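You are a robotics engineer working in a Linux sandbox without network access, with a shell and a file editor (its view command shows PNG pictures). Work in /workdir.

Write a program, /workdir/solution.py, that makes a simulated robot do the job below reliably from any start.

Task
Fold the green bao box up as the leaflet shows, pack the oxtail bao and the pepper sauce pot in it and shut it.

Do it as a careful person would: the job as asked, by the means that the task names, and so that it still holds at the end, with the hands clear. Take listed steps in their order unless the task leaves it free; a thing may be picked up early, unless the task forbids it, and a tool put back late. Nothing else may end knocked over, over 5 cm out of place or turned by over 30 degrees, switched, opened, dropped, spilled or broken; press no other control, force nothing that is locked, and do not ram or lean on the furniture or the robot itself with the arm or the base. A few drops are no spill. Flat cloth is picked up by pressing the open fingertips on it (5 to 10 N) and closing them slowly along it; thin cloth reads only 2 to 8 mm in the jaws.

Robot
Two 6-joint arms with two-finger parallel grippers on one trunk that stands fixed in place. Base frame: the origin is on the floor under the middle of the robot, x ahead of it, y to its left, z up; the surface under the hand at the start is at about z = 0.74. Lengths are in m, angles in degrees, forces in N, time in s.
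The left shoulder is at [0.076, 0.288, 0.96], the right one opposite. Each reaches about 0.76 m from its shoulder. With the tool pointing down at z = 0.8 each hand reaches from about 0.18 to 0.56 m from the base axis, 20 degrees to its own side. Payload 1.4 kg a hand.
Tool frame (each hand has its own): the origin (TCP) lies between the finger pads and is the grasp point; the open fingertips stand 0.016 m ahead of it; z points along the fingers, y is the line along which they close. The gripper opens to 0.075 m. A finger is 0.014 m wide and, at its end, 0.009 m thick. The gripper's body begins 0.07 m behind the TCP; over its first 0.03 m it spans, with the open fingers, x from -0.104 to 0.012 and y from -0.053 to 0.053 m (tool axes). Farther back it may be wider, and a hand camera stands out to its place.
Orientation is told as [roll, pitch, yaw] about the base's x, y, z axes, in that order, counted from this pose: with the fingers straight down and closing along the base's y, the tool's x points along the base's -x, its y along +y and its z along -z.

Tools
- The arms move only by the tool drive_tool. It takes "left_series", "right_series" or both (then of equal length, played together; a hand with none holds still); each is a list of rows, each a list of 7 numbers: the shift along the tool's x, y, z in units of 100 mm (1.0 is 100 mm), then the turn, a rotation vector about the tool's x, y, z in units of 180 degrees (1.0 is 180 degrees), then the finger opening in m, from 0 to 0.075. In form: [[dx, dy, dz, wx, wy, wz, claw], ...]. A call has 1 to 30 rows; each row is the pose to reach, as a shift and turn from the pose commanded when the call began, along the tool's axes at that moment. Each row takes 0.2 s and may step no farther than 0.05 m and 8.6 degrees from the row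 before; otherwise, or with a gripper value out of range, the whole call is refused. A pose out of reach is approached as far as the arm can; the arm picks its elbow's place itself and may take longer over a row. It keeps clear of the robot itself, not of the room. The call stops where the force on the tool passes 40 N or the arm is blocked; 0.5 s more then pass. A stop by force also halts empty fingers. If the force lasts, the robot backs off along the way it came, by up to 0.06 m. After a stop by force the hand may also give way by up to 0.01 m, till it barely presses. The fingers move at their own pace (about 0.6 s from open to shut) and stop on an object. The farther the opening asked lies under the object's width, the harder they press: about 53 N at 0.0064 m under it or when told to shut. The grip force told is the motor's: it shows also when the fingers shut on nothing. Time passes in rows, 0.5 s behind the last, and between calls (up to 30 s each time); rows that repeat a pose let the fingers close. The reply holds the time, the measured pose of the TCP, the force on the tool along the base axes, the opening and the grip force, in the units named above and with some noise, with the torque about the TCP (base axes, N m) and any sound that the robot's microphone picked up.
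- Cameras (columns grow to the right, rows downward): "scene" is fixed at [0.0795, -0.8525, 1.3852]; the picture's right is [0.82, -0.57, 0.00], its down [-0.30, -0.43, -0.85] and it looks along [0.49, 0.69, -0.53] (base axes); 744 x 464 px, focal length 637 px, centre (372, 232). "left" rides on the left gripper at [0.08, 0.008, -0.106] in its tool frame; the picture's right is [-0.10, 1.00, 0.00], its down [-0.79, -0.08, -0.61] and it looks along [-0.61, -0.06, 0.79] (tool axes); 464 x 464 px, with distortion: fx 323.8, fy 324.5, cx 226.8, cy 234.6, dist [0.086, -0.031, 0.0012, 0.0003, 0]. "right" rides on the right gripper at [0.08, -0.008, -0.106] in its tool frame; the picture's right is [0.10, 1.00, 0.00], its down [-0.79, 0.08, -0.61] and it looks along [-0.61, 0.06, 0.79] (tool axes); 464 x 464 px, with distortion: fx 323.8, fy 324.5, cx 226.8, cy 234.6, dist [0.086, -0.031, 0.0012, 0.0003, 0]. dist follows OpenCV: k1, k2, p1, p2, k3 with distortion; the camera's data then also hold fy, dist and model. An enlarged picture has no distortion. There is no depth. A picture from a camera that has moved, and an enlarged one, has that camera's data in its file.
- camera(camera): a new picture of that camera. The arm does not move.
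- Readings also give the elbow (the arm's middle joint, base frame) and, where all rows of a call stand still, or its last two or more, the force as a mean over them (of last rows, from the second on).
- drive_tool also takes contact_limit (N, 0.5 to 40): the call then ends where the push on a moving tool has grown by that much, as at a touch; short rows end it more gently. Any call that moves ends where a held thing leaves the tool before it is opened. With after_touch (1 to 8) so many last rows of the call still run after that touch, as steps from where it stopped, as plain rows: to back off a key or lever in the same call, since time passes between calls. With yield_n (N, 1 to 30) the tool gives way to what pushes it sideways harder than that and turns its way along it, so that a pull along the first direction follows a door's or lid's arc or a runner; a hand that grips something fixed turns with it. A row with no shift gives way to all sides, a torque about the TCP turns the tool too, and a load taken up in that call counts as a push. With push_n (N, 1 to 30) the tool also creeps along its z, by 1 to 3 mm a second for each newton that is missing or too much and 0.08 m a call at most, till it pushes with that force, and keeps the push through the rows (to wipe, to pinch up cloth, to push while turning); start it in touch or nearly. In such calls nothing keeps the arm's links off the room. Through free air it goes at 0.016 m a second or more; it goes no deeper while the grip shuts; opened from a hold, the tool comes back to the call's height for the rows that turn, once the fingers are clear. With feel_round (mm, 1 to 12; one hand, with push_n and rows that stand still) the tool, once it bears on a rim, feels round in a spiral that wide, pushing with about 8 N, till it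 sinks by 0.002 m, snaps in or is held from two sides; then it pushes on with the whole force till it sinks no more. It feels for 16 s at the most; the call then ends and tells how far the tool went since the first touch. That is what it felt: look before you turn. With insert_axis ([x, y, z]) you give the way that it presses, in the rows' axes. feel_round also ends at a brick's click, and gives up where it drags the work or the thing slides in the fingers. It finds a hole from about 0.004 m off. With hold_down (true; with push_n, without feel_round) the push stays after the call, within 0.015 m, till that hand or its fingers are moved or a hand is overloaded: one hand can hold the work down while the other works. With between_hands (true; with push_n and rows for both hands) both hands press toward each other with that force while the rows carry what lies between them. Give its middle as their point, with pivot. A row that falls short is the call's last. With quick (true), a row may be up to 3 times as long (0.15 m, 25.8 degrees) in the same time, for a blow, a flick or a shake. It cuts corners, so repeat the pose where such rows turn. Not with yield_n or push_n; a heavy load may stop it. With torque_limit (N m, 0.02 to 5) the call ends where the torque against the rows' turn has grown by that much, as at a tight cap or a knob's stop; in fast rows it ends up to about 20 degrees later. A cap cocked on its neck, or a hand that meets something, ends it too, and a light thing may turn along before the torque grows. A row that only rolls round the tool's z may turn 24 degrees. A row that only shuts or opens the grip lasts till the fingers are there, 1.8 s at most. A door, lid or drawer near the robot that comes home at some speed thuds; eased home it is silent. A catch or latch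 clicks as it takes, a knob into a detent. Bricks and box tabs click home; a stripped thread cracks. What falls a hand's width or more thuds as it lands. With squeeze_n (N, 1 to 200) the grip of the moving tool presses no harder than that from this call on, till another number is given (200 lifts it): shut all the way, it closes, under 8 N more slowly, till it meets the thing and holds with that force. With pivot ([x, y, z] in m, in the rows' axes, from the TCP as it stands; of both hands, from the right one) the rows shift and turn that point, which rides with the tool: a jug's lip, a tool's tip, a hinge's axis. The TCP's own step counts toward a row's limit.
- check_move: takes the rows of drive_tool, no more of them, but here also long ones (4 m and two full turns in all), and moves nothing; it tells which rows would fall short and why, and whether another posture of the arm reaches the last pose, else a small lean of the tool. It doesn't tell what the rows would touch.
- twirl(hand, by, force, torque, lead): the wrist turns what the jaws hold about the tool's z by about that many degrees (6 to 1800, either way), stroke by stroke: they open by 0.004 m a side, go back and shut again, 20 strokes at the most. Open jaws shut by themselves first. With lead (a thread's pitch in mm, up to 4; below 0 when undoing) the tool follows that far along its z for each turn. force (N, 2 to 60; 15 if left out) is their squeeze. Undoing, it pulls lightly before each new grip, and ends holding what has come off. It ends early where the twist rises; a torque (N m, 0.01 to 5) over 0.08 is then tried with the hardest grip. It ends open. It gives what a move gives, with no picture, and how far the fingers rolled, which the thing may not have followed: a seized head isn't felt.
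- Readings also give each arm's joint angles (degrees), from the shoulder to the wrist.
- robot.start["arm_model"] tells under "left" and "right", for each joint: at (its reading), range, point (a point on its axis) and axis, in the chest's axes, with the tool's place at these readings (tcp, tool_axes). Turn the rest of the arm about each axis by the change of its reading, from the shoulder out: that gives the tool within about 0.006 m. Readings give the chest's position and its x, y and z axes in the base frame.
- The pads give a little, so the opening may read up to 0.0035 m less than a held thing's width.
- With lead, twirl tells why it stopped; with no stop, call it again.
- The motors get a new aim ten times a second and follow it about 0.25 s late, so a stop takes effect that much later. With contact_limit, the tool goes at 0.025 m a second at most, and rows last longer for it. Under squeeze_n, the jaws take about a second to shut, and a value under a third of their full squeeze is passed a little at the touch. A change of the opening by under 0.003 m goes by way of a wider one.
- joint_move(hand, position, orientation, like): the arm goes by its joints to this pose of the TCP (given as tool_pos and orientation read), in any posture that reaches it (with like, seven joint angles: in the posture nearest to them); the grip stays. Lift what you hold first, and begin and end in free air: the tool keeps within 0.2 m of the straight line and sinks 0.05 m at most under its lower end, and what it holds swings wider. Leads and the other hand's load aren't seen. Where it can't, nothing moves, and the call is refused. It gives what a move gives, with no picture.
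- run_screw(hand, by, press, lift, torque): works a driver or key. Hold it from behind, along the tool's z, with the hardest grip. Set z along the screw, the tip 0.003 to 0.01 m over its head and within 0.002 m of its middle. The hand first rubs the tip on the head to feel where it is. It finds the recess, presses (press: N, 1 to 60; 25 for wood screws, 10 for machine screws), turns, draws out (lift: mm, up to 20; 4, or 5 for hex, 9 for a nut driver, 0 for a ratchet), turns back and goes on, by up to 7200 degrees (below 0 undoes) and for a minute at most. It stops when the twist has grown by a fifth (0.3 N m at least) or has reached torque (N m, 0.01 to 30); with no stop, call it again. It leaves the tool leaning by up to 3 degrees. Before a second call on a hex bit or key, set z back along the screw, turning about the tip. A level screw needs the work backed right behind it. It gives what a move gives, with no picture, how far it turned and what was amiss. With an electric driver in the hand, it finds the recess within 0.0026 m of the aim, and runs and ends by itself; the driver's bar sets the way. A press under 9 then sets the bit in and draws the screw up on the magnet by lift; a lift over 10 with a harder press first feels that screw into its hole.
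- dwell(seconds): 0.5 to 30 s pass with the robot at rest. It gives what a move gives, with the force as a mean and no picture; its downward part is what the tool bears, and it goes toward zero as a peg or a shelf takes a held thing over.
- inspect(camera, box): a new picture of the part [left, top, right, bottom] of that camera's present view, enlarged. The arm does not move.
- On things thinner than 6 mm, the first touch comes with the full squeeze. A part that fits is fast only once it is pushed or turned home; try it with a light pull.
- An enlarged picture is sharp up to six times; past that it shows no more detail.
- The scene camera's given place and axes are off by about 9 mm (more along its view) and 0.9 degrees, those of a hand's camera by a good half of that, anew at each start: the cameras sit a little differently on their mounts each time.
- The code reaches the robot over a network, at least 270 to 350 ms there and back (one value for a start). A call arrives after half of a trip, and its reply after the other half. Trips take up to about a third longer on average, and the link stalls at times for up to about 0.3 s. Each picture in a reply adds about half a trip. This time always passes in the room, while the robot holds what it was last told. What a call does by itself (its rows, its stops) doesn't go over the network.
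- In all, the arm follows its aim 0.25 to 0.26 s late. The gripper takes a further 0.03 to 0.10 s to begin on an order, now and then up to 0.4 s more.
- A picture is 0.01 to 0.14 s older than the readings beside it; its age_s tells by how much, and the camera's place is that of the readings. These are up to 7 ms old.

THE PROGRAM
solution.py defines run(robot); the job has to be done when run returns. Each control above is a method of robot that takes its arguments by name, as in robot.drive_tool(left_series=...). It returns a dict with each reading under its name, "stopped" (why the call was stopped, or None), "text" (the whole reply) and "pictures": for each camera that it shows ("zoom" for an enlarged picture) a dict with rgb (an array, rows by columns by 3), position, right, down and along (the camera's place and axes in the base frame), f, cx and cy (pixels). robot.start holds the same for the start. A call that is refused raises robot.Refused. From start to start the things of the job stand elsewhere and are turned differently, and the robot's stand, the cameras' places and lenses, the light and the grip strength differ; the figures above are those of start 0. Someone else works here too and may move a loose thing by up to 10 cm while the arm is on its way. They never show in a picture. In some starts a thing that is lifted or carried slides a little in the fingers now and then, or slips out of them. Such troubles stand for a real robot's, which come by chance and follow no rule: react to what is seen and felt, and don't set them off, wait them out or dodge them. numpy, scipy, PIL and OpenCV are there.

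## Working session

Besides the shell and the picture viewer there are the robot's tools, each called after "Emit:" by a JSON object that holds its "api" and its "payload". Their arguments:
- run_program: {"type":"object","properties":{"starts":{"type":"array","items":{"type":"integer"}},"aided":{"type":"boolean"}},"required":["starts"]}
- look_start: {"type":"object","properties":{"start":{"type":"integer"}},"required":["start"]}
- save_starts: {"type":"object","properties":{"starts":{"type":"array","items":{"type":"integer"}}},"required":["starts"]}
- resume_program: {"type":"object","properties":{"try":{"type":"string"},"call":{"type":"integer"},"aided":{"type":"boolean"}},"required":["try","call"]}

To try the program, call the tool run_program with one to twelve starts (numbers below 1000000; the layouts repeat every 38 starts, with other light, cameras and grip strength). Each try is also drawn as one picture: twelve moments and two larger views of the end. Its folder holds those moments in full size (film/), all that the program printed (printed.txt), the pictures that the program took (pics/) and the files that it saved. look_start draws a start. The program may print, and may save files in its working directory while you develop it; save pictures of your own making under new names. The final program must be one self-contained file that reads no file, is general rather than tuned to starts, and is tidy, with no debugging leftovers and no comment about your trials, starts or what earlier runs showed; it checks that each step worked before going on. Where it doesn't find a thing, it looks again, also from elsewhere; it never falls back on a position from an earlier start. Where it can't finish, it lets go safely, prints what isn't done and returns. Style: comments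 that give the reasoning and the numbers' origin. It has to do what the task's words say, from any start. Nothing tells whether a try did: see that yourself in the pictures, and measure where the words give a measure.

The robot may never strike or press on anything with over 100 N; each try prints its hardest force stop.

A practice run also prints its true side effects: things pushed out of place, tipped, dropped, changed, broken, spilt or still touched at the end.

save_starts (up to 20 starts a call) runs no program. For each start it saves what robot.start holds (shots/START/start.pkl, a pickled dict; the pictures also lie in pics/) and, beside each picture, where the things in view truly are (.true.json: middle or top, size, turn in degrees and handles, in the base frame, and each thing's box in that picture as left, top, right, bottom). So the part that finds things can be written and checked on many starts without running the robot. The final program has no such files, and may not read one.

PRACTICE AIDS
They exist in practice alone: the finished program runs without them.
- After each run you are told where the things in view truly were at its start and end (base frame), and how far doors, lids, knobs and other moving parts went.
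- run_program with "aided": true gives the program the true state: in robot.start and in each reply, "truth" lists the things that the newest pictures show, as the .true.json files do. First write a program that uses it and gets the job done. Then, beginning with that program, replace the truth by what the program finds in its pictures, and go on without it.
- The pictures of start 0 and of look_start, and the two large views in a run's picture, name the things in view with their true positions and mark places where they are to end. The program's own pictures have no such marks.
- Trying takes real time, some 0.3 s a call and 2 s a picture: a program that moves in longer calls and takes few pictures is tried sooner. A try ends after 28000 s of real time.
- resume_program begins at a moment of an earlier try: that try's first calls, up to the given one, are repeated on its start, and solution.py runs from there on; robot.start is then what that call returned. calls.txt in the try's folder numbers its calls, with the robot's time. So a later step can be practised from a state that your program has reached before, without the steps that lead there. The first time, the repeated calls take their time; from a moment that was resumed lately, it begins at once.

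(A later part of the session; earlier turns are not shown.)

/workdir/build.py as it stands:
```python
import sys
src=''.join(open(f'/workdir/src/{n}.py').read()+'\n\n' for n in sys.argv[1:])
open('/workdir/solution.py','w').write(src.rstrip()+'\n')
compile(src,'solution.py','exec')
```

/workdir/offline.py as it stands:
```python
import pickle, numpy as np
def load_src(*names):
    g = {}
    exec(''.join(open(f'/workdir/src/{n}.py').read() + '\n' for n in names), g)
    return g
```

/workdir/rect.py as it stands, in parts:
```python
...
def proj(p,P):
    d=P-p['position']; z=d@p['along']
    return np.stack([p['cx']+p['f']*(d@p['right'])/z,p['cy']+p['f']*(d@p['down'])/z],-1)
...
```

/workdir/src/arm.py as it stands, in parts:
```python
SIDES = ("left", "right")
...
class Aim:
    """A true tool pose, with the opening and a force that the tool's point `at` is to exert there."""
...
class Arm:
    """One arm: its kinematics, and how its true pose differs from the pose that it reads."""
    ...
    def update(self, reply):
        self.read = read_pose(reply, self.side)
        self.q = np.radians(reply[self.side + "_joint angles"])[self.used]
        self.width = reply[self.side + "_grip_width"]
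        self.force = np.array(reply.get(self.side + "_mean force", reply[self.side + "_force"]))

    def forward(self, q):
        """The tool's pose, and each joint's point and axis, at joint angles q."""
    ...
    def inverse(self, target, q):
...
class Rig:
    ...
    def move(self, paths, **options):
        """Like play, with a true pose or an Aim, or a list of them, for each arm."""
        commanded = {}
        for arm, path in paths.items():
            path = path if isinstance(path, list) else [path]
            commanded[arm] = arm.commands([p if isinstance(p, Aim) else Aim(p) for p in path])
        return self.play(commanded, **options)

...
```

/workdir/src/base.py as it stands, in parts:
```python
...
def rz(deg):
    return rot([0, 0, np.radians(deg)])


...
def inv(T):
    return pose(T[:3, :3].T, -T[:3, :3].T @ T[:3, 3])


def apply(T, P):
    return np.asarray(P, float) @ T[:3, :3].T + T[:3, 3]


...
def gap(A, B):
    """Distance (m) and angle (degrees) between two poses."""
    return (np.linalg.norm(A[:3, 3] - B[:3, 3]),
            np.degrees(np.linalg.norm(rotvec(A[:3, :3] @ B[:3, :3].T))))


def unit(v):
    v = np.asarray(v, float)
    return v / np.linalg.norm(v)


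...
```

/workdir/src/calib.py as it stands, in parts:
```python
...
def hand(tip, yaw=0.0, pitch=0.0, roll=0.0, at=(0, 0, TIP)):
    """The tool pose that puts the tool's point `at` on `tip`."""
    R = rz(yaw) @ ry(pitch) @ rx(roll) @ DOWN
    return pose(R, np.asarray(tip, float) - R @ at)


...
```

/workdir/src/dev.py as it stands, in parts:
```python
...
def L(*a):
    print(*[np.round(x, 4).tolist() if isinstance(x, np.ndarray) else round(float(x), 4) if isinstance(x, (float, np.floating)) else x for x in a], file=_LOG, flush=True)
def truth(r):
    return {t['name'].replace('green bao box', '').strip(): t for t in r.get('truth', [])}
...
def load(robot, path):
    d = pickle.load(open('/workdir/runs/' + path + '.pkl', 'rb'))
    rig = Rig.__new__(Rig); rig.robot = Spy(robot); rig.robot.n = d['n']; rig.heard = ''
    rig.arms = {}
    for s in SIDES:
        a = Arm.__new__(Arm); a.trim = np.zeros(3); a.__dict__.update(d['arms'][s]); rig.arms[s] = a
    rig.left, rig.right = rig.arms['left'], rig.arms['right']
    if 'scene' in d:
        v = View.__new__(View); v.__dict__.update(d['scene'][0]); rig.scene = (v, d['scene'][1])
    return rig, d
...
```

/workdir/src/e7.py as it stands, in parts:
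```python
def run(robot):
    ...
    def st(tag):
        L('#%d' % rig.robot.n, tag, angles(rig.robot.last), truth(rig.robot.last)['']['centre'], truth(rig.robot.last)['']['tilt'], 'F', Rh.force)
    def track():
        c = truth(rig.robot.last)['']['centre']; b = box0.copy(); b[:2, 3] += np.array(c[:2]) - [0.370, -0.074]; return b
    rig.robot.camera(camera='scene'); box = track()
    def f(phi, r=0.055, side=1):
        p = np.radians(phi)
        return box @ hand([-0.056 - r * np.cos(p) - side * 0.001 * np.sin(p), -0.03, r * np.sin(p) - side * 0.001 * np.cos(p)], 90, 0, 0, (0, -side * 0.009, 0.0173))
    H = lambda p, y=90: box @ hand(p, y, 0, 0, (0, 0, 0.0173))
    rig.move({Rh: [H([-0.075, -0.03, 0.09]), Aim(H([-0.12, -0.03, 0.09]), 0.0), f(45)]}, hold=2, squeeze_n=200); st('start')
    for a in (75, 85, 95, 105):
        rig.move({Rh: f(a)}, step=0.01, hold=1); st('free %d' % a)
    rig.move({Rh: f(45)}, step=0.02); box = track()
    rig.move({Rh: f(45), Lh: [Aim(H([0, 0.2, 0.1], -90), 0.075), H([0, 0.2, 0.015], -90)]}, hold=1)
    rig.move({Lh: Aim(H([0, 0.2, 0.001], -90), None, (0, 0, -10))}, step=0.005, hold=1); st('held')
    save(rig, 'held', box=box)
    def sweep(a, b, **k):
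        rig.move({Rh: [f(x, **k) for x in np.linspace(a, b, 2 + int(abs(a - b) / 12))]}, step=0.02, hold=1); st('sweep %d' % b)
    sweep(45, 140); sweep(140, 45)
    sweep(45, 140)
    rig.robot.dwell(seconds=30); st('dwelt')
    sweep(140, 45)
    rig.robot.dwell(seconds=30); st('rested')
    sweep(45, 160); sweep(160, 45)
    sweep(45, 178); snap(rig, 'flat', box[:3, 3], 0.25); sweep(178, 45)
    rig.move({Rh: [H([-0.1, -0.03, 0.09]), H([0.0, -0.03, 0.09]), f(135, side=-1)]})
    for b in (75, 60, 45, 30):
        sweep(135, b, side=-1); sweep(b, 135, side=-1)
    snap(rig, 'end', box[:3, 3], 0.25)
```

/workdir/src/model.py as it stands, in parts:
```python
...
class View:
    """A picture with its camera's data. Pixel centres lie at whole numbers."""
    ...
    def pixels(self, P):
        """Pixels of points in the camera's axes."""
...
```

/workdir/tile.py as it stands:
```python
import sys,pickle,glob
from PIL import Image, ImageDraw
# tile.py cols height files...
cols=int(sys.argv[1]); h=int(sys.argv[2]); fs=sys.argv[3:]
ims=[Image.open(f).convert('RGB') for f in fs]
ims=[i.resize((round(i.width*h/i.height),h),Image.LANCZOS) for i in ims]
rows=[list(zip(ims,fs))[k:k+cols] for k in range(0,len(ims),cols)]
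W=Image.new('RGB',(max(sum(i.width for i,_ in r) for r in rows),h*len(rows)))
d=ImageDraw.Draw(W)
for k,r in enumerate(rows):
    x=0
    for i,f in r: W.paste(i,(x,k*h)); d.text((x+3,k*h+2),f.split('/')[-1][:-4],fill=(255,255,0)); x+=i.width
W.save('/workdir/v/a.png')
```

View /workdir/v/a.png

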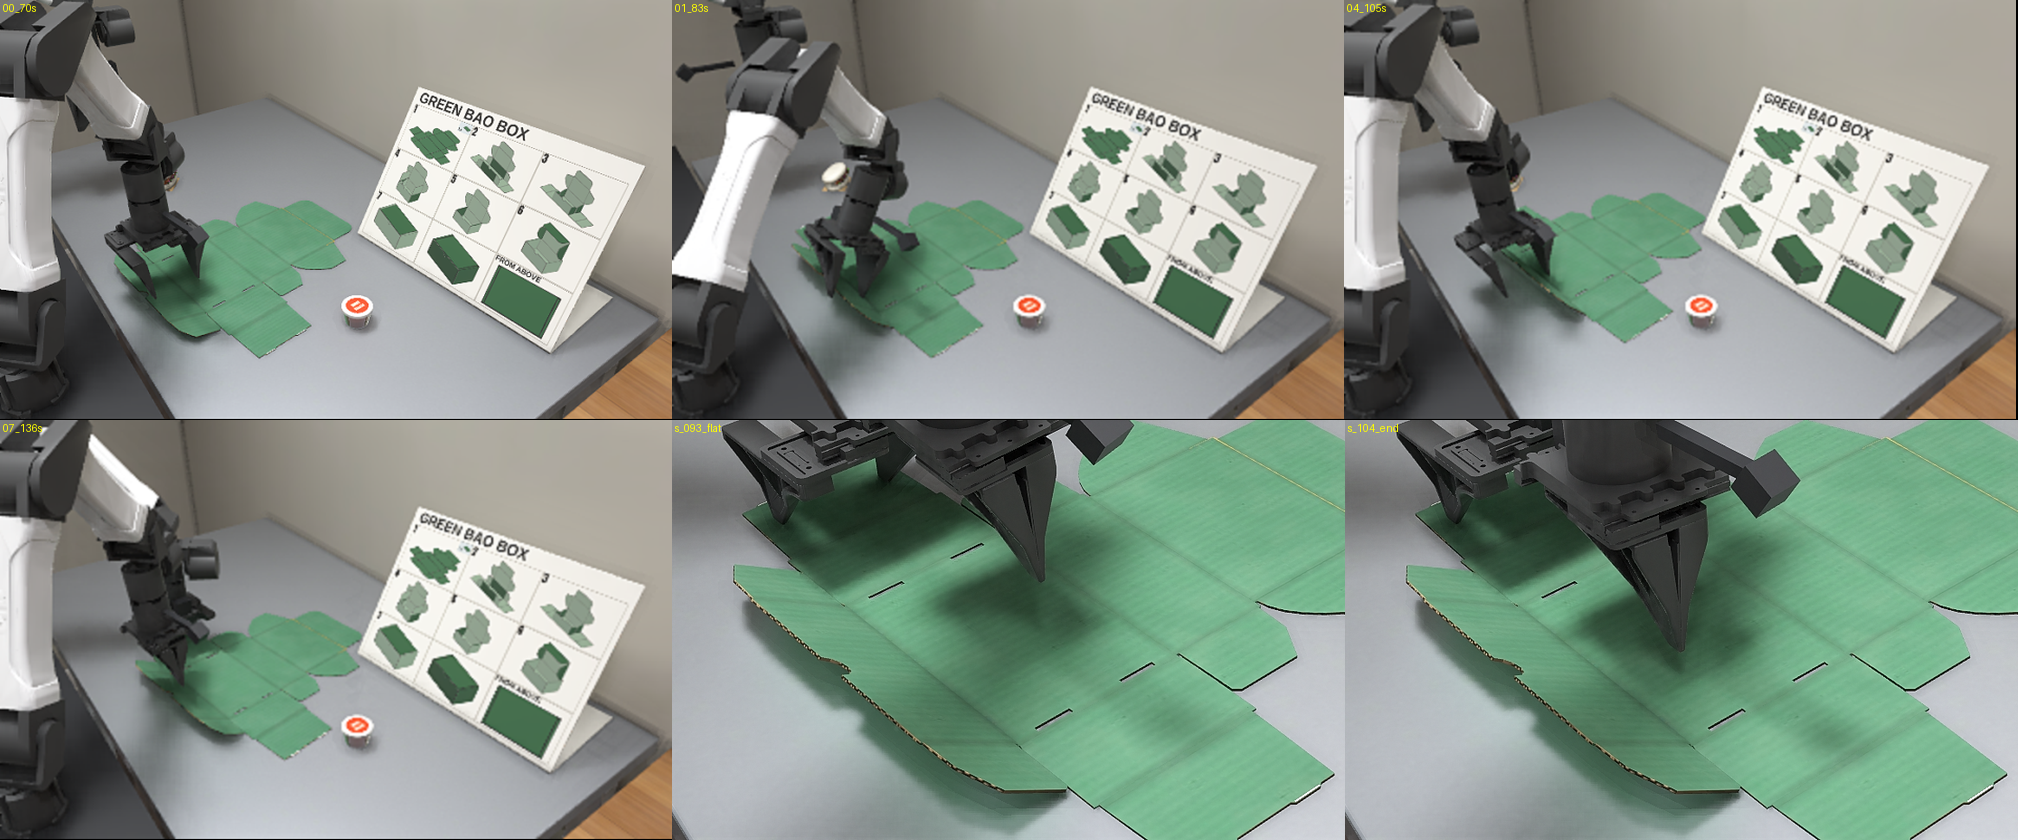

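```bash
cd /workdir; cat > body.py <<'EOF'
"""offline collision model + drawing"""
from offline import *
globals().update(load_src('base','model','vision0','arm','calib'))
from scipy.spatial import ConvexHull
np.set_printoptions(precision=3,suppress=True,linewidth=200)
START = pickle.load(open('/workdir/shots/0/start.pkl','rb'))
ARMS = {s: Arm(START, s) for s in SIDES}
def boxv(x0,x1,y0,y1,z0,z1): return np.array([[x,y,z] for x in (x0,x1) for y in (y0,y1) for z in (z0,z1)])
def cyl(a,b,r,n=10):
    a,b=np.array(a,float),np.array(b,float); d=unit(b-a); u=unit(np.cross(d,[.3,.5,.8])); v=np.cross(d,u)
    t=np.arange(n)*2*np.pi/n; c=r*(np.outer(np.cos(t),u)+np.outer(np.sin(t),v))
    return np.r_[a+c,b+c]
def hand_parts(side,w):
    P={}
    for s in (1,-1):
        P['finger%+d'%s]=np.array([[x,s*(w/2+y),0.016] for x in (-.007,.007) for y in (0,.009)]+[[x,s*(w/2+y),-0.058] for x in (-.074,.007) for y in (0,.022)])
    h=max(0.042,w/2+0.022)
    P['body']=boxv(-.100,.012,-h,h,-.09,-.058)
    P['motor']=cyl((-.044,0,-.09),(-.044,0,-.2),.031)
    cy=0.008 if side=='left' else -0.008
    P['camera']=boxv(.066,.102,cy-.014,cy+.014,-.128,-.092)
    P['stalk']=cyl((-.02,0,-.12),(.08,cy,-.112),.006,4)
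    return P
def arm_parts(arm,q):
    T,p,ax=arm.forward(q); P={}
    c=apply(T,[-.044,0,0]); z=T[:3,2]; foot=c+z*((p[4]-c)@z); out=unit(p[4]-foot)
    P['j6']=cyl(foot+out*.03,foot+out*.088,.031)
    P['j5']=cyl(p[3]-ax[3]*.037,p[3]+ax[3]*.037,.033)
    P['link']=cyl(p[3],foot+out*.04,.028)
    f=unit(p[3]-p[2]); up=np.cross(f,ax[2]); up*=np.sign(up@(p[2]-p[1]))
    P['fore']=cyl(p[2]+up*.05+f*.02,p[3],.036)
    P['elbow']=cyl(p[2]-ax[2]*.045,p[2]+ax[2]*.045,.04)
    P['upper']=cyl(p[1],p[2],.036)
    return P
def all_parts(side,T,w,q=None):
    a=ARMS[side]; q=a.inverse(T,a.zero) if q is None else q
    P={n:apply(T,v) for n,v in hand_parts(side,w).items()}; P.update(arm_parts(a,q)); return P
def draw_parts(im,P,proj,col):
    for v in P.values():
        cv2.polylines(im,[cv2.convexHull(np.round(proj(v)).astype(np.int32))],True,col,1,cv2.LINE_AA)
if __name__=='__main__':
    ims=[]
    for k in (0,12,3):
        st=pickle.load(open(f'shots/{k}/start.pkl','rb')); v=View(st['pictures']['scene']); im=cv2.resize(v.rgb[...,::-1],None,fx=2,fy=2,interpolation=cv2.INTER_CUBIC)
        im=np.clip(255*(im/255.)**.6,0,255).astype(np.uint8)
        for s in SIDES:
            a=Arm(st,s); P={n:apply(a.read,x) for n,x in hand_parts(s,a.width).items()}; P.update(arm_parts(a,a.q))
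            draw_parts(im,P,lambda X:v.pixels(apply(inv(v.told),X))*2+.5,(0,0,255) if s=='right' else (255,0,0))
        ims.append(im[:620,:900] if k!=3 else im[300:920,300:1200])
    cv2.imwrite('v/a.png',np.hstack(ims[::2]))
EOF
python3 body.py
```

```text
(no output)
```

View /workdir/v/a.png

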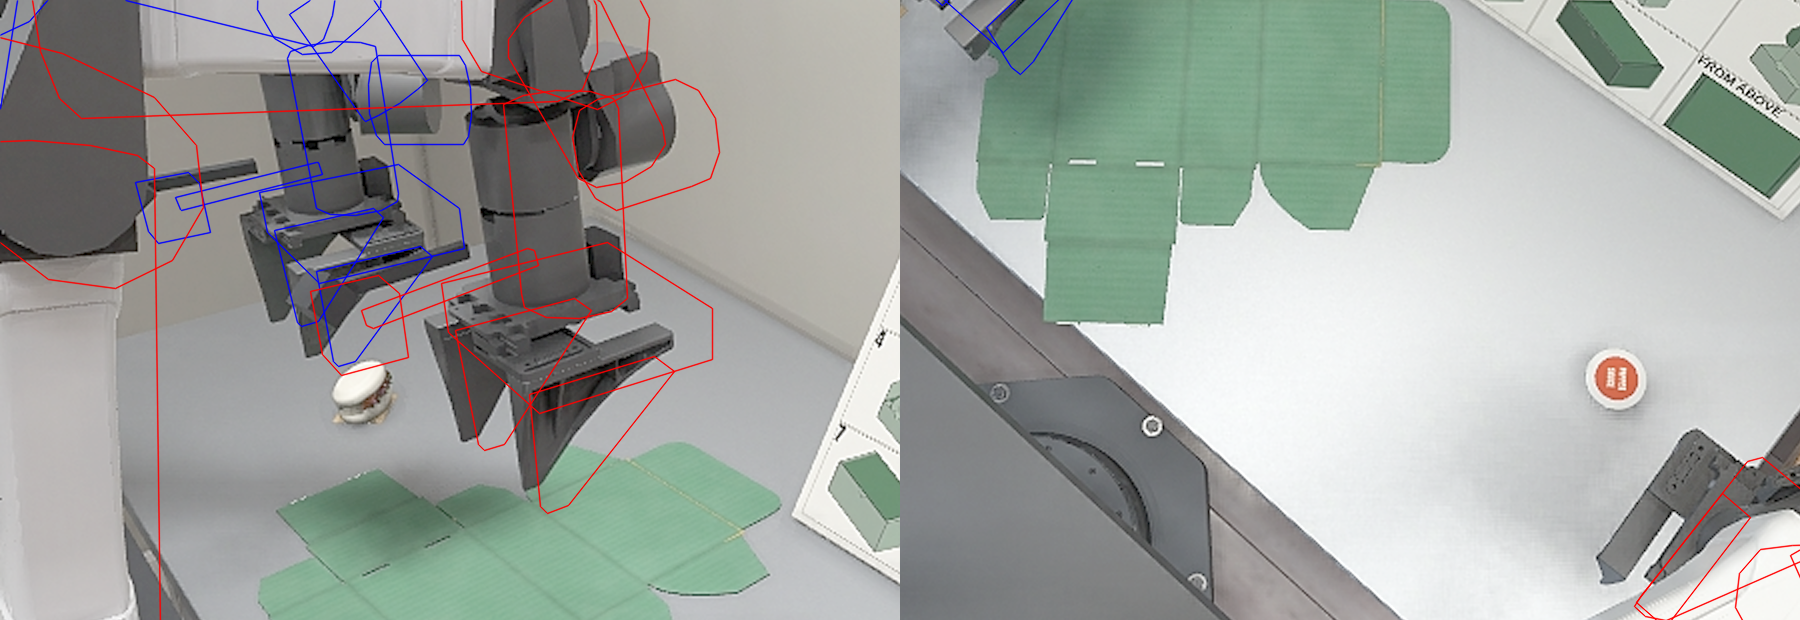

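```bash
cd /workdir; python3 - <<'EOF'
s=open('src/e7.py').read()
s=s.replace("90, 0, 0, (0, -side * 0.009, 0.0173))","90, -15, 0, (0.007, -side * 0.009, 0.0173))")
s=s.replace("H = lambda p, y=90: box @ hand(p, y, 0, 0, (0, 0, 0.0173))","H = lambda p, y=90: box @ hand(p, y, -15 if y > 0 else -30, 0, (0.007, 0, 0.0173))")
s=s.replace("rig.move({Rh: [H([-0.075, -0.03, 0.09]), Aim(H([-0.12, -0.03, 0.09]), 0.0), f(45)]}, hold=2, squeeze_n=200); st('start')",
"rig.move({Rh: [box @ hand([-0.075, -0.04, 0.1], 90), Aim(H([-0.12, -0.05, 0.1]), 0.0)]}, hold=4, squeeze_n=200); rig.move({Rh: f(45)}); st('start')")
s=s.replace("-0.03, r * np.sin","-0.05, r * np.sin").replace("H([-0.1, -0.03, 0.09]), H([0.0, -0.03, 0.09])","H([-0.1, -0.05, 0.09]), H([0.0, -0.05, 0.09])")
open('src/e7.py','w').write(s)
EOF
python3 build.py base model vision0 arm calib dev e7
```

```text
(no output)
```

Emit:
{"api": "resume_program", "payload": {"try": "018_start0", "call": 74, "aided": true}}

```text
start 0: the program ran to its end; ended at 252 s after 31 calls; force stops 0; side effects: bao box left inner is still touched; picture: runs/020_start0/film.png
truly, at the start (base frame, m): green bao box middle [0.37, -0.074, 0.741], turned -84.0 degrees; oxtail bao middle [0.436, 0.278, 0.761], turned 51.0 degrees; green bao box inside top [0.374, -0.074, 0.742], turned -84.0 degrees; pepper sauce pot middle [0.504, -0.331, 0.756], turned -177.0 degrees; green bao box left wall top middle [0.354, 0.085, 0.741], turned to 0.0 degrees (shut 90.0, open 0.0); green bao box left outer wall middle [0.358, 0.049, 0.741], turned to -0.0 degrees (shut 90.0, open 0.0); green bao box left inner wall middle [0.351, 0.12, 0.741], turned to 0.0 degrees (shut 90.0, open 0.0); green bao box left front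 ear middle [0.272, 0.029, 0.741], turned to -0.0 degrees (shut 90.0, open 0.0); green bao box left back ear middle [0.446, 0.047, 0.741], turned to 0.0 degrees (shut 90.0, open 0.0); green bao box right wall top middle [0.387, -0.234, 0.741], turned to 0.0 degrees (shut 90.0, open 0.0); green bao box right inner wall middle [0.39, -0.269, 0.741], turned to 0.0 degrees (shut 90.0, open 0.0); green bao box right outer wall middle [0.383, -0.198, 0.741], turned to -0.0 degrees (shut 90.0, open 0.0); green bao box right front ear middle [0.294, -0.196, 0.741], turned to -0.0 degrees (shut 90.0, open 0.0); green bao box front wall middle [0.282, -0.083, 0.741], turned to 0.0 degrees (shut 90.0, open 0.0); green bao box right back ear middle [0.469, -0.178, 0.741], turned to 0.0 degrees (shut 90.0, open 0.0); green bao box back wall middle [0.46, -0.065, 0.741], turned to -0.0 degrees (shut 90.0, open 0.0)
truly, at the end (base frame, m): green bao box middle [0.409, -0.065, 0.741], turned -82.0 degrees; oxtail bao middle [0.436, 0.278, 0.761], turned 51.0 degrees; green bao box inside top [0.413, -0.064, 0.742], turned -82.0 degrees; pepper sauce pot middle [0.504, -0.331, 0.756], turned -177.0 degrees; green bao box left inner wall middle [0.383, 0.129, 0.741], turned to 0.2 degrees (shut 90.0, open 0.0); green bao box left wall top middle [0.388, 0.094, 0.741], turned to -0.1 degrees (shut 90.0, open 0.0); green bao box left outer wall middle [0.392, 0.058, 0.741], turned to -0.1 degrees (shut 90.0, open 0.0); green bao box front wall middle [0.326, -0.076, 0.759], turned to 32.2 degrees (shut 90.0, open 0.0); green bao box right outer wall middle [0.425, -0.188, 0.741], turned to -0.0 degrees (shut 90.0, open 0.0); green bao box left front ear middle [0.312, 0.036, 0.758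], turned to -0.0 degrees (shut 90.0, open 0.0); green bao box right front ear middle [0.342, -0.188, 0.758], turned to 0.0 degrees (shut 90.0, open 0.0); green bao box left back ear middle [0.481, 0.059, 0.741], turned to 0.2 degrees (shut 90.0, open 0.0); green bao box back wall middle [0.498, -0.053, 0.741], turned to -0.0 degrees (shut 90.0, open 0.0); green bao box right back ear middle [0.511, -0.166, 0.741], turned to 0.3 degrees (shut 90.0, open 0.0); green bao box right wall top middle [0.43, -0.224, 0.741], turned to -0.0 degrees (shut 90.0, open 0.0); green bao box right inner wall middle [0.435, -0.259, 0.741], turned to -0.0 degrees (shut 90.0, open 0.0)
truly, parts that move: green bao box left wall top turns from 90 (shut) to 0 (open) degrees: 0 at the start, -0.1 to 0 on the way, -0.1 at the end; green bao box left outer wall turns from 90 (shut) to 0 (open) degrees: -0 at the start, -0.1 to 0.1 on the way, -0.1 at the end; green bao box left inner wall turns from 90 (shut) to 0 (open) degrees: 0 at the start, -0.1 to 0.2 on the way, 0.2 at the end; green bao box left front ear turns from 90 (shut) to 0 (open) degrees: -0 at the start, -0 to -0 on the way, -0 at the end; green bao box left back ear turns from 90 (shut) to 0 (open) degrees: 0 at the start, 0 to 0.2 on the way, 0.2 at the end; green bao box right wall top turns from 90 (shut) to 0 (open) degrees: 0 at the start, 0 to 0 on the way, -0 at the end; green bao box right inner wall turns from 90 (shut) to 0 (open) degrees: 0 at the start, 0 to 0 on the way, -0 at the end; green bao box right outer wall turns from 90 (shut) to 0 (open) degrees: -0 at the start, -0 to -0 on the way, -0 at the end
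```

```bash
cd /workdir; R=$(ls -d runs/*|tail -1); cat $R/log.txt; python3 tile.py 4 300 $R/s_*
```

```text
#77 start {'fw': 32.0} [0.409, -0.065, 0.741] 0 F [-0.1, -0.1, 1.0]
#78 free 75 {'fw': 32.0} [0.409, -0.065, 0.741] 0 F [-2.9, -1.5, -0.7]
#79 free 85 {'fw': 32.0} [0.409, -0.065, 0.741] 0 F [-1.3, 0.5, 0.1]
#80 free 95 {'fw': 32.0} [0.409, -0.065, 0.741] 0 F [-0.7, 0.5, 0.3]
#81 free 105 {'fw': 32.0} [0.409, -0.065, 0.741] 0 F [-1.0, -1.0, 1.2]
#84 held {'fw': 32.1} [0.409, -0.065, 0.741] 0 F [1.6, -0.3, -0.7]
== saved held at call 84
#85 sweep 140 {'fw': 32.1} [0.409, -0.065, 0.741] 0 F [0.3, 1.0, 1.8]
#86 sweep 45 {'fw': 32.1} [0.409, -0.065, 0.741] 0 F [1.4, -0.2, 0.3]
#87 sweep 140 {'fw': 32.1} [0.409, -0.065, 0.741] 0 F [-1.2, 0.5, -0.1]
#88 dwelt {'fw': 32.1} [0.409, -0.065, 0.741] 0 F [-1.2, 0.5, -0.1]
#89 sweep 45 {'fw': 32.1} [0.409, -0.065, 0.741] 0 F [2.4, 0.9, 0.4]
#90 rested {'fw': 32.2} [0.409, -0.065, 0.741] 0 F [2.4, 0.9, 0.4]
#91 sweep 160 {'fw': 32.2} [0.409, -0.065, 0.741] 0 F [-0.7, 1.2, 0.0]
#92 sweep 45 {'fw': 32.2} [0.409, -0.065, 0.741] 0 F [1.9, 0.4, 0.3]
#93 sweep 178 {'fw': 32.2} [0.409, -0.065, 0.741] 0 F [-1.0, -0.2, 1.6]
#95 sweep 45 {'fw': 32.2} [0.409, -0.065, 0.741] 0 F [1.2, 0.1, -0.9]
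#97 sweep 75 {'fw': 32.2} [0.409, -0.065, 0.741] 0 F [0.7, -0.5, -0.1]
#98 sweep 135 {'fw': 32.2} [0.409, -0.065, 0.741] 0 F [-0.1, -0.8, 0.0]
#99 sweep 60 {'fw': 32.2} [0.409, -0.065, 0.741] 0 F [0.5, -0.6, -0.5]
#100 sweep 135 {'fw': 32.2} [0.409, -0.065, 0.741] 0 F [-1.6, -0.9, -0.6]
#101 sweep 45 {'fw': 32.2} [0.409, -0.065, 0.741] 0 F [2.0, 0.5, -0.9]
#102 sweep 135 {'fw': 32.2} [0.409, -0.065, 0.741] 0 F [-2.3, -0.6, 0.1]
#103 sweep 30 {'fw': 32.2} [0.409, -0.065, 0.741] 0 F [0.8, -0.1, -0.1]
#104 sweep 135 {'fw': 32.2} [0.409, -0.065, 0.741] 0 F [-0.8, -1.0, -0.3]
```

```bash
cd /workdir
python3 - <<'EOF'
s=open('/workdir/src/e7.py').read()
s=s.replace("b[:2, 3] += np.array(c[:2]) - [0.370, -0.074]; return b","b[:2, 3] += np.array(c[:2]) - [0.370, -0.074]; b[:3, :3] = rz(truth(rig.robot.last)['']['yaw'] + 84) @ b[:3, :3]; return b")
a=s.index("    rig.move({Rh: [box @ hand([-0.075"); b=s.index("    rig.move({Rh: f(45), Lh")
s=s[:a]+"""    st('begin')
    rig.move({Rh: [box @ hand([-0.075, -0.04, 0.1], 90), Aim(H([-0.14, -0.05, 0.1]), 0.0)]}, hold=4, squeeze_n=200); rig.move({Rh: H([-0.14, -0.05, 0.015])}); st('start')
    for a in (25, 35, 45, 55):
        rig.move({Rh: f(a)}, step=0.01, hold=1); st('free %d' % a)
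    box = track(); rig.move({Rh: f(15, 0.075)}, step=0.02)
"""+s[b:].replace("Rh: f(45), Lh","Lh")
s=s.replace("    sweep(45, 140); sweep(140, 45)\n","    sweep(15, 90); sweep(90, 30); sweep(30, 140); sweep(140, 45)\n")
open('/workdir/src/e7.py','w').write(s)
EOF
python3 build.py base model vision0 arm calib dev e7
```

```text
(no output)
```

Emit:
{"api": "resume_program", "payload": {"try": "018_start0", "call": 74, "aided": true}}

```text
start 0: the program ran to its end; ended at 258 s after 33 calls; force stops 0; side effects: bao box left inner is still touched; picture: runs/021_start0/film.png
truly, at the start (base frame, m): green bao box middle [0.37, -0.074, 0.741], turned -84.0 degrees; oxtail bao middle [0.436, 0.278, 0.761], turned 51.0 degrees; green bao box inside top [0.374, -0.074, 0.742], turned -84.0 degrees; pepper sauce pot middle [0.504, -0.331, 0.756], turned -177.0 degrees; green bao box left wall top middle [0.354, 0.085, 0.741], turned to 0.0 degrees (shut 90.0, open 0.0); green bao box left outer wall middle [0.358, 0.049, 0.741], turned to -0.0 degrees (shut 90.0, open 0.0); green bao box left inner wall middle [0.351, 0.12, 0.741], turned to 0.0 degrees (shut 90.0, open 0.0); green bao box left front ear middle [0.272, 0.029, 0.741], turned to -0.0 degrees (shut 90.0, open 0.0); green bao box left back ear middle [0.446, 0.047, 0.741], turned to 0.0 degrees (shut 90.0, open 0.0); green bao box right wall top middle [0.387, -0.234, 0.741], turned to 0.0 degrees (shut 90.0, open 0.0); green bao box right inner wall middle [0.39, -0.269, 0.741], turned to 0.0 degrees (shut 90.0, open 0.0); green bao box right outer wall middle [0.383, -0.198, 0.741], turned to -0.0 degrees (shut 90.0, open 0.0); green bao box right front ear middle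 [0.294, -0.196, 0.741], turned to -0.0 degrees (shut 90.0, open 0.0); green bao box front wall middle [0.282, -0.083, 0.741], turned to 0.0 degrees (shut 90.0, open 0.0); green bao box right back ear middle [0.469, -0.178, 0.741], turned to 0.0 degrees (shut 90.0, open 0.0); green bao box back wall middle [0.46, -0.065, 0.741], turned to -0.0 degrees (shut 90.0, open 0.0)
truly, at the end (base frame, m): green bao box middle [0.409, -0.065, 0.741], turned -82.0 degrees; oxtail bao middle [0.436, 0.278, 0.761], turned 51.0 degrees; green bao box inside top [0.413, -0.064, 0.742], turned -82.0 degrees; pepper sauce pot middle [0.504, -0.331, 0.756], turned -177.0 degrees; green bao box left inner wall middle [0.383, 0.129, 0.741], turned to 0.2 degrees (shut 90.0, open 0.0); green bao box left wall top middle [0.387, 0.094, 0.741], turned to -0.1 degrees (shut 90.0, open 0.0); green bao box left outer wall middle [0.392, 0.058, 0.741], turned to -0.1 degrees (shut 90.0, open 0.0); green bao box front wall middle [0.325, -0.076, 0.759], turned to 32.2 degrees (shut 90.0, open 0.0); green bao box right outer wall middle [0.425, -0.188, 0.741], turned to -0.0 degrees (shut 90.0, open 0.0); green bao box left front ear middle [0.311, 0.036, 0.758], turned to -0.0 degrees (shut 90.0, open 0.0); green bao box right front ear middle [0.342, -0.188, 0.758], turned to 0.0 degrees (shut 90.0, open 0.0); green bao box back wall middle [0.498, -0.053, 0.741], turned to -0.0 degrees (shut 90.0, open 0.0); green bao box left back ear middle [0.481, 0.059, 0.741], turned to 0.2 degrees (shut 90.0, open 0.0); green bao box right back ear middle [0.511, -0.166, 0.741], turned to 0.3 degrees (shut 90.0, open 0.0); green bao box right wall top middle [0.43, -0.224, 0.741], turned to -0.0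 degrees (shut 90.0, open 0.0); green bao box right inner wall middle [0.435, -0.259, 0.741], turned to -0.0 degrees (shut 90.0, open 0.0)
truly, parts that move: green bao box left wall top turns from 90 (shut) to 0 (open) degrees: 0 at the start, -0.1 to 0 on the way, -0.1 at the end; green bao box left outer wall turns from 90 (shut) to 0 (open) degrees: -0 at the start, -0.1 to 0.1 on the way, -0.1 at the end; green bao box left inner wall turns from 90 (shut) to 0 (open) degrees: 0 at the start, -0.1 to 0.2 on the way, 0.2 at the end; green bao box left front ear turns from 90 (shut) to 0 (open) degrees: -0 at the start, -0 to -0 on the way, -0 at the end; green bao box left back ear turns from 90 (shut) to 0 (open) degrees: 0 at the start, 0 to 0.2 on the way, 0.2 at the end; green bao box right wall top turns from 90 (shut) to 0 (open) degrees: 0 at the start, 0 to 0 on the way, -0 at the end; green bao box right inner wall turns from 90 (shut) to 0 (open) degrees: 0 at the start, 0 to 0 on the way, -0 at the end; green bao box right outer wall turns from 90 (shut) to 0 (open) degrees: -0 at the start, -0 to -0 on the way, -0 at the end
```

```bash
cd /workdir; R=$(ls -d runs/*|tail -1); cat $R/log.txt; python3 tile.py 4 300 $R/s_*
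```

```text
#75 begin {'fw': 32.0} [0.409, -0.065, 0.741] 0 F [3.3, 1.6, -0.5]
#77 start {'fw': 32.0} [0.409, -0.065, 0.741] 0 F [0.5, 0.1, 1.7]
#78 free 25 {'fw': 32.0} [0.409, -0.065, 0.741] 0 F [-1.8, -0.8, -0.4]
#79 free 35 {'fw': 32.0} [0.409, -0.065, 0.741] 0 F [0.0, 0.9, -0.1]
#80 free 45 {'fw': 32.0} [0.409, -0.065, 0.741] 0 F [0.0, 0.5, -1.6]
#81 free 55 {'fw': 32.0} [0.409, -0.065, 0.741] 0 F [0.0, -0.9, 0.1]
#84 held {'fw': 32.0} [0.409, -0.065, 0.741] 0 F [1.3, 0.1, -0.7]
== saved held at call 84
#85 sweep 90 {'fw': 32.1} [0.409, -0.065, 0.741] 0 F [-2.0, -0.9, 0.2]
#86 sweep 30 {'fw': 32.1} [0.409, -0.065, 0.741] 0 F [0.7, 0.6, -0.2]
#87 sweep 140 {'fw': 32.1} [0.409, -0.065, 0.741] 0 F [0.0, -0.5, 0.5]
#88 sweep 45 {'fw': 32.1} [0.409, -0.065, 0.741] 0 F [-0.4, -0.4, -0.1]
#89 sweep 140 {'fw': 32.1} [0.409, -0.065, 0.741] 0 F [-1.7, -0.8, -0.2]
#90 dwelt {'fw': 32.1} [0.409, -0.065, 0.741] 0 F [-1.7, -0.8, -0.2]
#91 sweep 45 {'fw': 32.1} [0.409, -0.065, 0.741] 0 F [1.7, 1.2, 0.4]
#92 rested {'fw': 32.1} [0.409, -0.065, 0.741] 0 F [1.7, 1.2, 0.4]
#93 sweep 160 {'fw': 32.1} [0.409, -0.065, 0.741] 0 F [-1.5, -1.1, 0.9]
#94 sweep 45 {'fw': 32.1} [0.409, -0.065, 0.741] 0 F [1.2, 1.5, -0.2]
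#95 sweep 178 {'fw': 32.1} [0.409, -0.065, 0.741] 0 F [-0.2, 0.0, 0.7]
#97 sweep 45 {'fw': 32.1} [0.409, -0.065, 0.741] 0 F [2.4, 0.9, -0.6]
#99 sweep 75 {'fw': 32.1} [0.409, -0.065, 0.741] 0 F [0.9, 0.6, -1.0]
#100 sweep 135 {'fw': 32.1} [0.409, -0.065, 0.741] 0 F [-1.4, -0.6, -0.7]
#101 sweep 60 {'fw': 32.1} [0.409, -0.065, 0.741] 0 F [1.9, 0.6, -0.3]
#102 sweep 135 {'fw': 32.2} [0.409, -0.065, 0.741] 0 F [-0.8, -0.5, 0.4]
#103 sweep 45 {'fw': 32.2} [0.409, -0.065, 0.741] 0 F [1.0, 0.7, 0.3]
#104 sweep 135 {'fw': 32.2} [0.409, -0.065, 0.741] 0 F [-1.0, -0.4, 0.2]
#105 sweep 30 {'fw': 32.2} [0.409, -0.065, 0.741] 0 F [0.3, 0.8, -0.7]
#106 sweep 135 {'fw': 32.2} [0.409, -0.065, 0.741] 0 F [-1.5, 0.0, 0.0]
```

View /workdir/v/a.png

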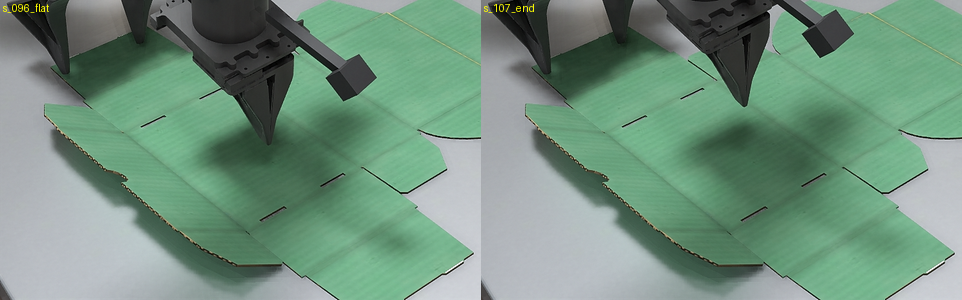

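```bash
cd /workdir; cat src/e7.py; python3 -c "
import pickle
d=pickle.load(open('runs/018_start0/p4.pkl','rb')); print(d['box'], d['n'], d['arms']['right']['trim'], d['arms']['right']['command'], d['arms']['right']['read'])"; sed -n 28,78p runs/021_start0/calls.txt | tr '\n' ';'
```

```text
def run(robot):
    rig, d = load(robot, '018_start0/p4'); box0 = box = d['box']; Lh, Rh = rig.left, rig.right
    def st(tag):
        L('#%d' % rig.robot.n, tag, angles(rig.robot.last), truth(rig.robot.last)['']['centre'], truth(rig.robot.last)['']['tilt'], 'F', Rh.force)
    def track():
        c = truth(rig.robot.last)['']['centre']; b = box0.copy(); b[:2, 3] += np.array(c[:2]) - [0.370, -0.074]; b[:3, :3] = rz(truth(rig.robot.last)['']['yaw'] + 84) @ b[:3, :3]; return b
    rig.robot.camera(camera='scene'); box = track()
    def f(phi, r=0.055, side=1):
        p = np.radians(phi)
        return box @ hand([-0.056 - r * np.cos(p) - side * 0.001 * np.sin(p), -0.05, r * np.sin(p) - side * 0.001 * np.cos(p)], 90, -15, 0, (0.007, -side * 0.009, 0.0173))
    H = lambda p, y=90: box @ hand(p, y, -15 if y > 0 else -30, 0, (0.007, 0, 0.0173))
    st('begin')
    rig.move({Rh: [box @ hand([-0.075, -0.04, 0.1], 90), Aim(H([-0.14, -0.05, 0.1]), 0.0)]}, hold=4, squeeze_n=200); rig.move({Rh: H([-0.14, -0.05, 0.015])}); st('start')
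    for a in (25, 35, 45, 55):
        rig.move({Rh: f(a)}, step=0.01, hold=1); st('free %d' % a)
    box = track(); rig.move({Rh: f(15, 0.075)}, step=0.02)
    rig.move({Lh: [Aim(H([0, 0.2, 0.1], -90), 0.075), H([0, 0.2, 0.015], -90)]}, hold=1)
    rig.move({Lh: Aim(H([0, 0.2, 0.001], -90), None, (0, 0, -10))}, step=0.005, hold=1); st('held')
    save(rig, 'held', box=box)
    def sweep(a, b, **k):
        rig.move({Rh: [f(x, **k) for x in np.linspace(a, b, 2 + int(abs(a - b) / 12))]}, step=0.02, hold=1); st('sweep %d' % b)
    sweep(15, 90); sweep(90, 30); sweep(30, 140); sweep(140, 45)
    sweep(45, 140)
    rig.robot.dwell(seconds=30); st('dwelt')
    sweep(140, 45)
    rig.robot.dwell(seconds=30); st('rested')
    sweep(45, 160); sweep(160, 45)
    sweep(45, 178); snap(rig, 'flat', box[:3, 3], 0.25); sweep(178, 45)
    rig.move({Rh: [H([-0.1, -0.05, 0.09]), H([0.0, -0.05, 0.09]), f(135, side=-1)]})
    for b in (75, 60, 45, 30):
        sweep(135, b, side=-1); sweep(b, 135, side=-1)
    snap(rig, 'end', box[:3, 3], 0.25)
[[ 0.99495449 -0.10032731  0.          0.37186547]
 [ 0.10032731  0.99495449  0.         -0.0780879 ]
 [ 0.          0.          1.          0.7408    ]
 [ 0.          0.          0.          1.        ]] 74 [ 0.00063514  0.00018228 -0.0017244 ] [[ 0.07197993 -0.99625132 -0.04798126  0.29525217]
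 [-0.99683734 -0.07347993  0.03026591 -0.12141688]
 [-0.03367811  0.04565098 -0.99838959  0.76326376]
 [ 0.          0.          0.          1.        ]] [[ 0.0749375  -0.99604583 -0.04771867  0.296     ]
 [-0.9966369  -0.07640133  0.02962656 -0.1223    ]
 [-0.03315518  0.04533805 -0.99842135  0.7622    ]
 [ 0.          0.          0.          1.        ]]
28 43.6 s camera;29 50.3 s drive_tool;30 50.6 s camera;31 50.6 s dwell;32 54.1 s drive_tool;33 55.2 s drive_tool;34 56.9 s drive_tool;35 59.5 s drive_tool;36 59.7 s camera;37 61.7 s drive_tool;38 62.0 s camera;39 65.2 s drive_tool;40 65.4 s inspect;41 67.5 s drive_tool;42 70.2 s drive_tool;43 70.5 s inspect;44 71.1 s camera;45 72.7 s drive_tool;46 74.6 s drive_tool;47 77.0 s drive_tool;48 78.7 s drive_tool;49 80.2 s drive_tool;50 82.2 s drive_tool;51 84.1 s drive_tool;52 85.6 s drive_tool;53 86.0 s inspect;54 88.0 s drive_tool;55 90.3 s drive_tool;56 91.6 s drive_tool;57 93.2 s drive_tool;58 95.7 s drive_tool;59 97.6 s drive_tool;60 99.0 s drive_tool;61 101.5 s drive_tool;62 103.5 s drive_tool;63 103.8 s inspect;64 106.1 s drive_tool;65 108.0 s drive_tool;66 109.2 s drive_tool;67 110.9 s drive_tool;68 113.3 s drive_tool;69 115.2 s drive_tool;70 116.9 s drive_tool;71 118.4 s drive_tool;72 118.7 s inspect;73 120.8 s drive_tool;74 119.2 s drive_tool;75 119.6 s camera;76 122.8 s drive_tool;77 124.3 s drive_tool;78 126.0 s drive_tool;
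```

```bash
cd /workdir; python3 - <<'EOF'
s=open('/workdir/src/dev.py').read()
s=s.replace("a.__dict__.update(d['arms'][s]); rig.arms[s] = a","""a.__dict__.update(d['arms'][s]); rig.arms[s] = a
        old = a.read; a.update(robot.start); g = gap(old, a.read); L('resume', s, 'off by', np.round(g, 4))
        if g[0] > 0.003: a.command = a.read @ inv(old) @ a.command""")
s=s.replace("    rig.left, rig.right = rig.arms['left'], rig.arms['right']\n","    rig.left, rig.right = rig.arms['left'], rig.arms['right']; rig.reply = robot.start\n")
open('/workdir/src/dev.py','w').write(s)
EOF
python3 build.py base model vision0 arm calib dev e7
```

```text
(no output)
```

Emit:
{"api": "resume_program", "payload": {"try": "018_start0", "call": 74, "aided": true}}

```text
start 0: the program ran to its end; ended at 258 s after 33 calls; force stops 0; side effects: bao box left inner is still touched; picture: runs/022_start0/film.png
truly, at the start (base frame, m): green bao box middle [0.37, -0.074, 0.741], turned -84.0 degrees; oxtail bao middle [0.436, 0.278, 0.761], turned 51.0 degrees; green bao box inside top [0.374, -0.074, 0.742], turned -84.0 degrees; pepper sauce pot middle [0.504, -0.331, 0.756], turned -177.0 degrees; green bao box left wall top middle [0.354, 0.085, 0.741], turned to 0.0 degrees (shut 90.0, open 0.0); green bao box left outer wall middle [0.358, 0.049, 0.741], turned to -0.0 degrees (shut 90.0, open 0.0); green bao box left inner wall middle [0.351, 0.12, 0.741], turned to 0.0 degrees (shut 90.0, open 0.0); green bao box left front ear middle [0.272, 0.029, 0.741], turned to -0.0 degrees (shut 90.0, open 0.0); green bao box left back ear middle [0.446, 0.047, 0.741], turned to 0.0 degrees (shut 90.0, open 0.0); green bao box right wall top middle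 [0.387, -0.234, 0.741], turned to 0.0 degrees (shut 90.0, open 0.0); green bao box right inner wall middle [0.39, -0.269, 0.741], turned to 0.0 degrees (shut 90.0, open 0.0); green bao box right outer wall middle [0.383, -0.198, 0.741], turned to -0.0 degrees (shut 90.0, open 0.0); green bao box right front ear middle [0.294, -0.196, 0.741], turned to -0.0 degrees (shut 90.0, open 0.0); green bao box front wall middle [0.282, -0.083, 0.741], turned to 0.0 degrees (shut 90.0, open 0.0); green bao box right back ear middle [0.469, -0.178, 0.741], turned to 0.0 degrees (shut 90.0, open 0.0); green bao box back wall middle [0.46, -0.065, 0.741], turned to -0.0 degrees (shut 90.0, open 0.0)
truly, at the end (base frame, m): green bao box middle [0.426, -0.063, 0.741], turned -81.0 degrees; oxtail bao middle [0.436, 0.278, 0.761], turned 51.0 degrees; green bao box inside top [0.43, -0.062, 0.742], turned -81.0 degrees; pepper sauce pot middle [0.504, -0.331, 0.756], turned -177.0 degrees; green bao box left inner wall middle [0.395, 0.131, 0.741], turned to 0.4 degrees (shut 90.0, open 0.0); green bao box left wall top middle [0.401, 0.096, 0.741], turned to -0.3 degrees (shut 90.0, open 0.0); green bao box front wall middle [0.354, -0.074, 0.769], turned to 58.6 degrees (shut 90.0, open 0.0); green bao box left outer wall middle [0.406, 0.06, 0.741], turned to -0.0 degrees (shut 90.0, open 0.0); green bao box right outer wall middle [0.446, -0.185, 0.741], turned to 0.0 degrees (shut 90.0, open 0.0); green bao box right front ear middle [0.371, -0.186, 0.767], turned to -3.6 degrees (shut 90.0, open 0.0); green bao box left front ear middle [0.335, 0.037, 0.767], turned to -3.7 degrees (shut 90.0, open 0.0); green bao box back wall middle [0.515, -0.048, 0.741], turned to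 0.0 degrees (shut 90.0, open 0.0); green bao box right wall top middle [0.452, -0.221, 0.741], turned to 0.0 degrees (shut 90.0, open 0.0); green bao box right back ear middle [0.531, -0.16, 0.741], turned to 0.3 degrees (shut 90.0, open 0.0); green bao box left back ear middle [0.495, 0.063, 0.741], turned to 0.2 degrees (shut 90.0, open 0.0); green bao box right inner wall middle [0.458, -0.256, 0.741], turned to -0.0 degrees (shut 90.0, open 0.0)
truly, parts that move: green bao box left wall top turns from 90 (shut) to 0 (open) degrees: 0 at the start, -0.3 to 0 on the way, -0.3 at the end; green bao box left outer wall turns from 90 (shut) to 0 (open) degrees: -0 at the start, -0 to 0.1 on the way, -0 at the end; green bao box left inner wall turns from 90 (shut) to 0 (open) degrees: 0 at the start, -0.1 to 0.4 on the way, 0.4 at the end; green bao box left front ear turns from 90 (shut) to 0 (open) degrees: -0 at the start, -13.3 to -0 on the way, -3.7 at the end; green bao box left back ear turns from 90 (shut) to 0 (open) degrees: 0 at the start, 0 to 0.2 on the way, 0.2 at the end; green bao box right wall top turns from 90 (shut) to 0 (open) degrees: 0 at the start, 0 to 0 on the way, 0 at the end; green bao box right inner wall turns from 90 (shut) to 0 (open) degrees: 0 at the start, 0 to 0 on the way, -0 at the end; green bao box right outer wall turns from 90 (shut) to 0 (open) degrees: -0 at the start, -0 to -0 on the way, 0 at the end
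```

```bash
cd /workdir; R=$(ls -d runs/*|tail -1); cat $R/log.txt; python3 tile.py 4 300 $R/s_*
```

```text
resume left off by [0.0003, 0.1]
resume right off by [0.025, 2.4765]
#75 begin {'fw': 32.0} [0.409, -0.065, 0.741] 0 F [3.9, 1.8, -1.1]
#77 start {'fw': 32.0} [0.409, -0.065, 0.741] 0 F [-1.2, -0.1, 1.6]
#78 free 25 {'fw': 34.2} [0.415, -0.064, 0.741] 0 F [-1.9, -0.8, -0.2]
#79 free 35 {'fw': 38.3} [0.415, -0.064, 0.741] 0 F [0.0, 0.9, -0.3]
#80 free 45 {'fw': 40.5} [0.418, -0.063, 0.741] 0 F [0.0, 0.4, -1.7]
#81 free 55 {'fw': 41.7} [0.424, -0.062, 0.741] 0 F [0.0, -0.8, -0.1]
#84 held {'fw': 41.7} [0.424, -0.062, 0.741] 0 F [1.3, -0.5, 0.7]
== saved held at call 84
#85 sweep 90 {'fw': 82.2} [0.426, -0.062, 0.741] 0 F [-0.9, -1.3, 0.3]
#86 sweep 30 {'fw': 45.5} [0.426, -0.062, 0.741] 0 F [0.8, 0.1, 0.7]
#87 sweep 140 {'fw': 132.0} [0.426, -0.062, 0.741] 0 F [-2.4, -0.2, 1.7]
#88 sweep 45 {'fw': 68.4} [0.426, -0.062, 0.741] 0 F [0.5, 0.0, -0.4]
#89 sweep 140 {'fw': 133.6} [0.426, -0.062, 0.741] 0 F [-2.0, -0.7, 1.0]
#90 dwelt {'fw': 134.1} [0.426, -0.062, 0.741] 0 F [-2.0, -0.7, 1.0]
#91 sweep 45 {'fw': 79.5} [0.426, -0.062, 0.741] 0 F [-1.3, 0.1, 1.2]
#92 rested {'fw': 79.5} [0.426, -0.062, 0.741] 0 F [-1.3, 0.1, 1.2]
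#93 sweep 160 {'fw': 144.0, 'lfe': -5.0, 'rfe': -5.0} [0.426, -0.062, 0.741] 0 F [-3.4, -0.7, 5.1]
#94 sweep 45 {'fw': 82.8, 'lfe': -1.1, 'rfe': -1.1} [0.426, -0.063, 0.741] 0 F [1.4, -0.4, -0.3]
#95 sweep 178 {'fw': 148.1, 'lfe': -10.4, 'rfe': -10.4} [0.426, -0.063, 0.741] 0 F [-3.8, -1.1, 11.3]
#97 sweep 45 {'fw': 86.9, 'lfe': -6.4, 'rfe': -6.4} [0.426, -0.063, 0.741] 0 F [2.1, 0.1, -1.2]
#99 sweep 75 {'fw': 76.9, 'lfe': -6.4, 'rfe': -6.4} [0.426, -0.063, 0.741] 0 F [1.1, -0.1, -0.1]
#100 sweep 135 {'fw': 76.9, 'lfe': -6.4, 'rfe': -6.4} [0.426, -0.063, 0.741] 0 F [-2.1, -0.8, 0.2]
#101 sweep 60 {'fw': 63.6, 'lfe': -6.4, 'rfe': -6.4} [0.426, -0.063, 0.741] 0 F [0.9, -0.5, -0.2]
#102 sweep 135 {'fw': 68.9, 'lfe': -6.4, 'rfe': -6.4} [0.426, -0.063, 0.741] 0 F [-1.0, -0.7, 0.5]
#103 sweep 45 {'fw': 47.5, 'lfe': -3.9, 'rfe': -3.9} [0.426, -0.063, 0.741] 0 F [2.0, 0.1, -0.1]
#104 sweep 135 {'fw': 68.9, 'lfe': -3.9, 'rfe': -3.9} [0.426, -0.063, 0.741] 0 F [-1.2, 0.5, 0.2]
#105 sweep 30 {'fw': 32.2, 'lfe': -2.2, 'rfe': -2.2} [0.426, -0.063, 0.741] 0 F [0.9, -0.6, 0.9]
#106 sweep 135 {'fw': 58.6, 'lfe': -3.7, 'rfe': -3.6} [0.426, -0.063, 0.741] 0 F [-1.2, -0.8, 0.0]
```

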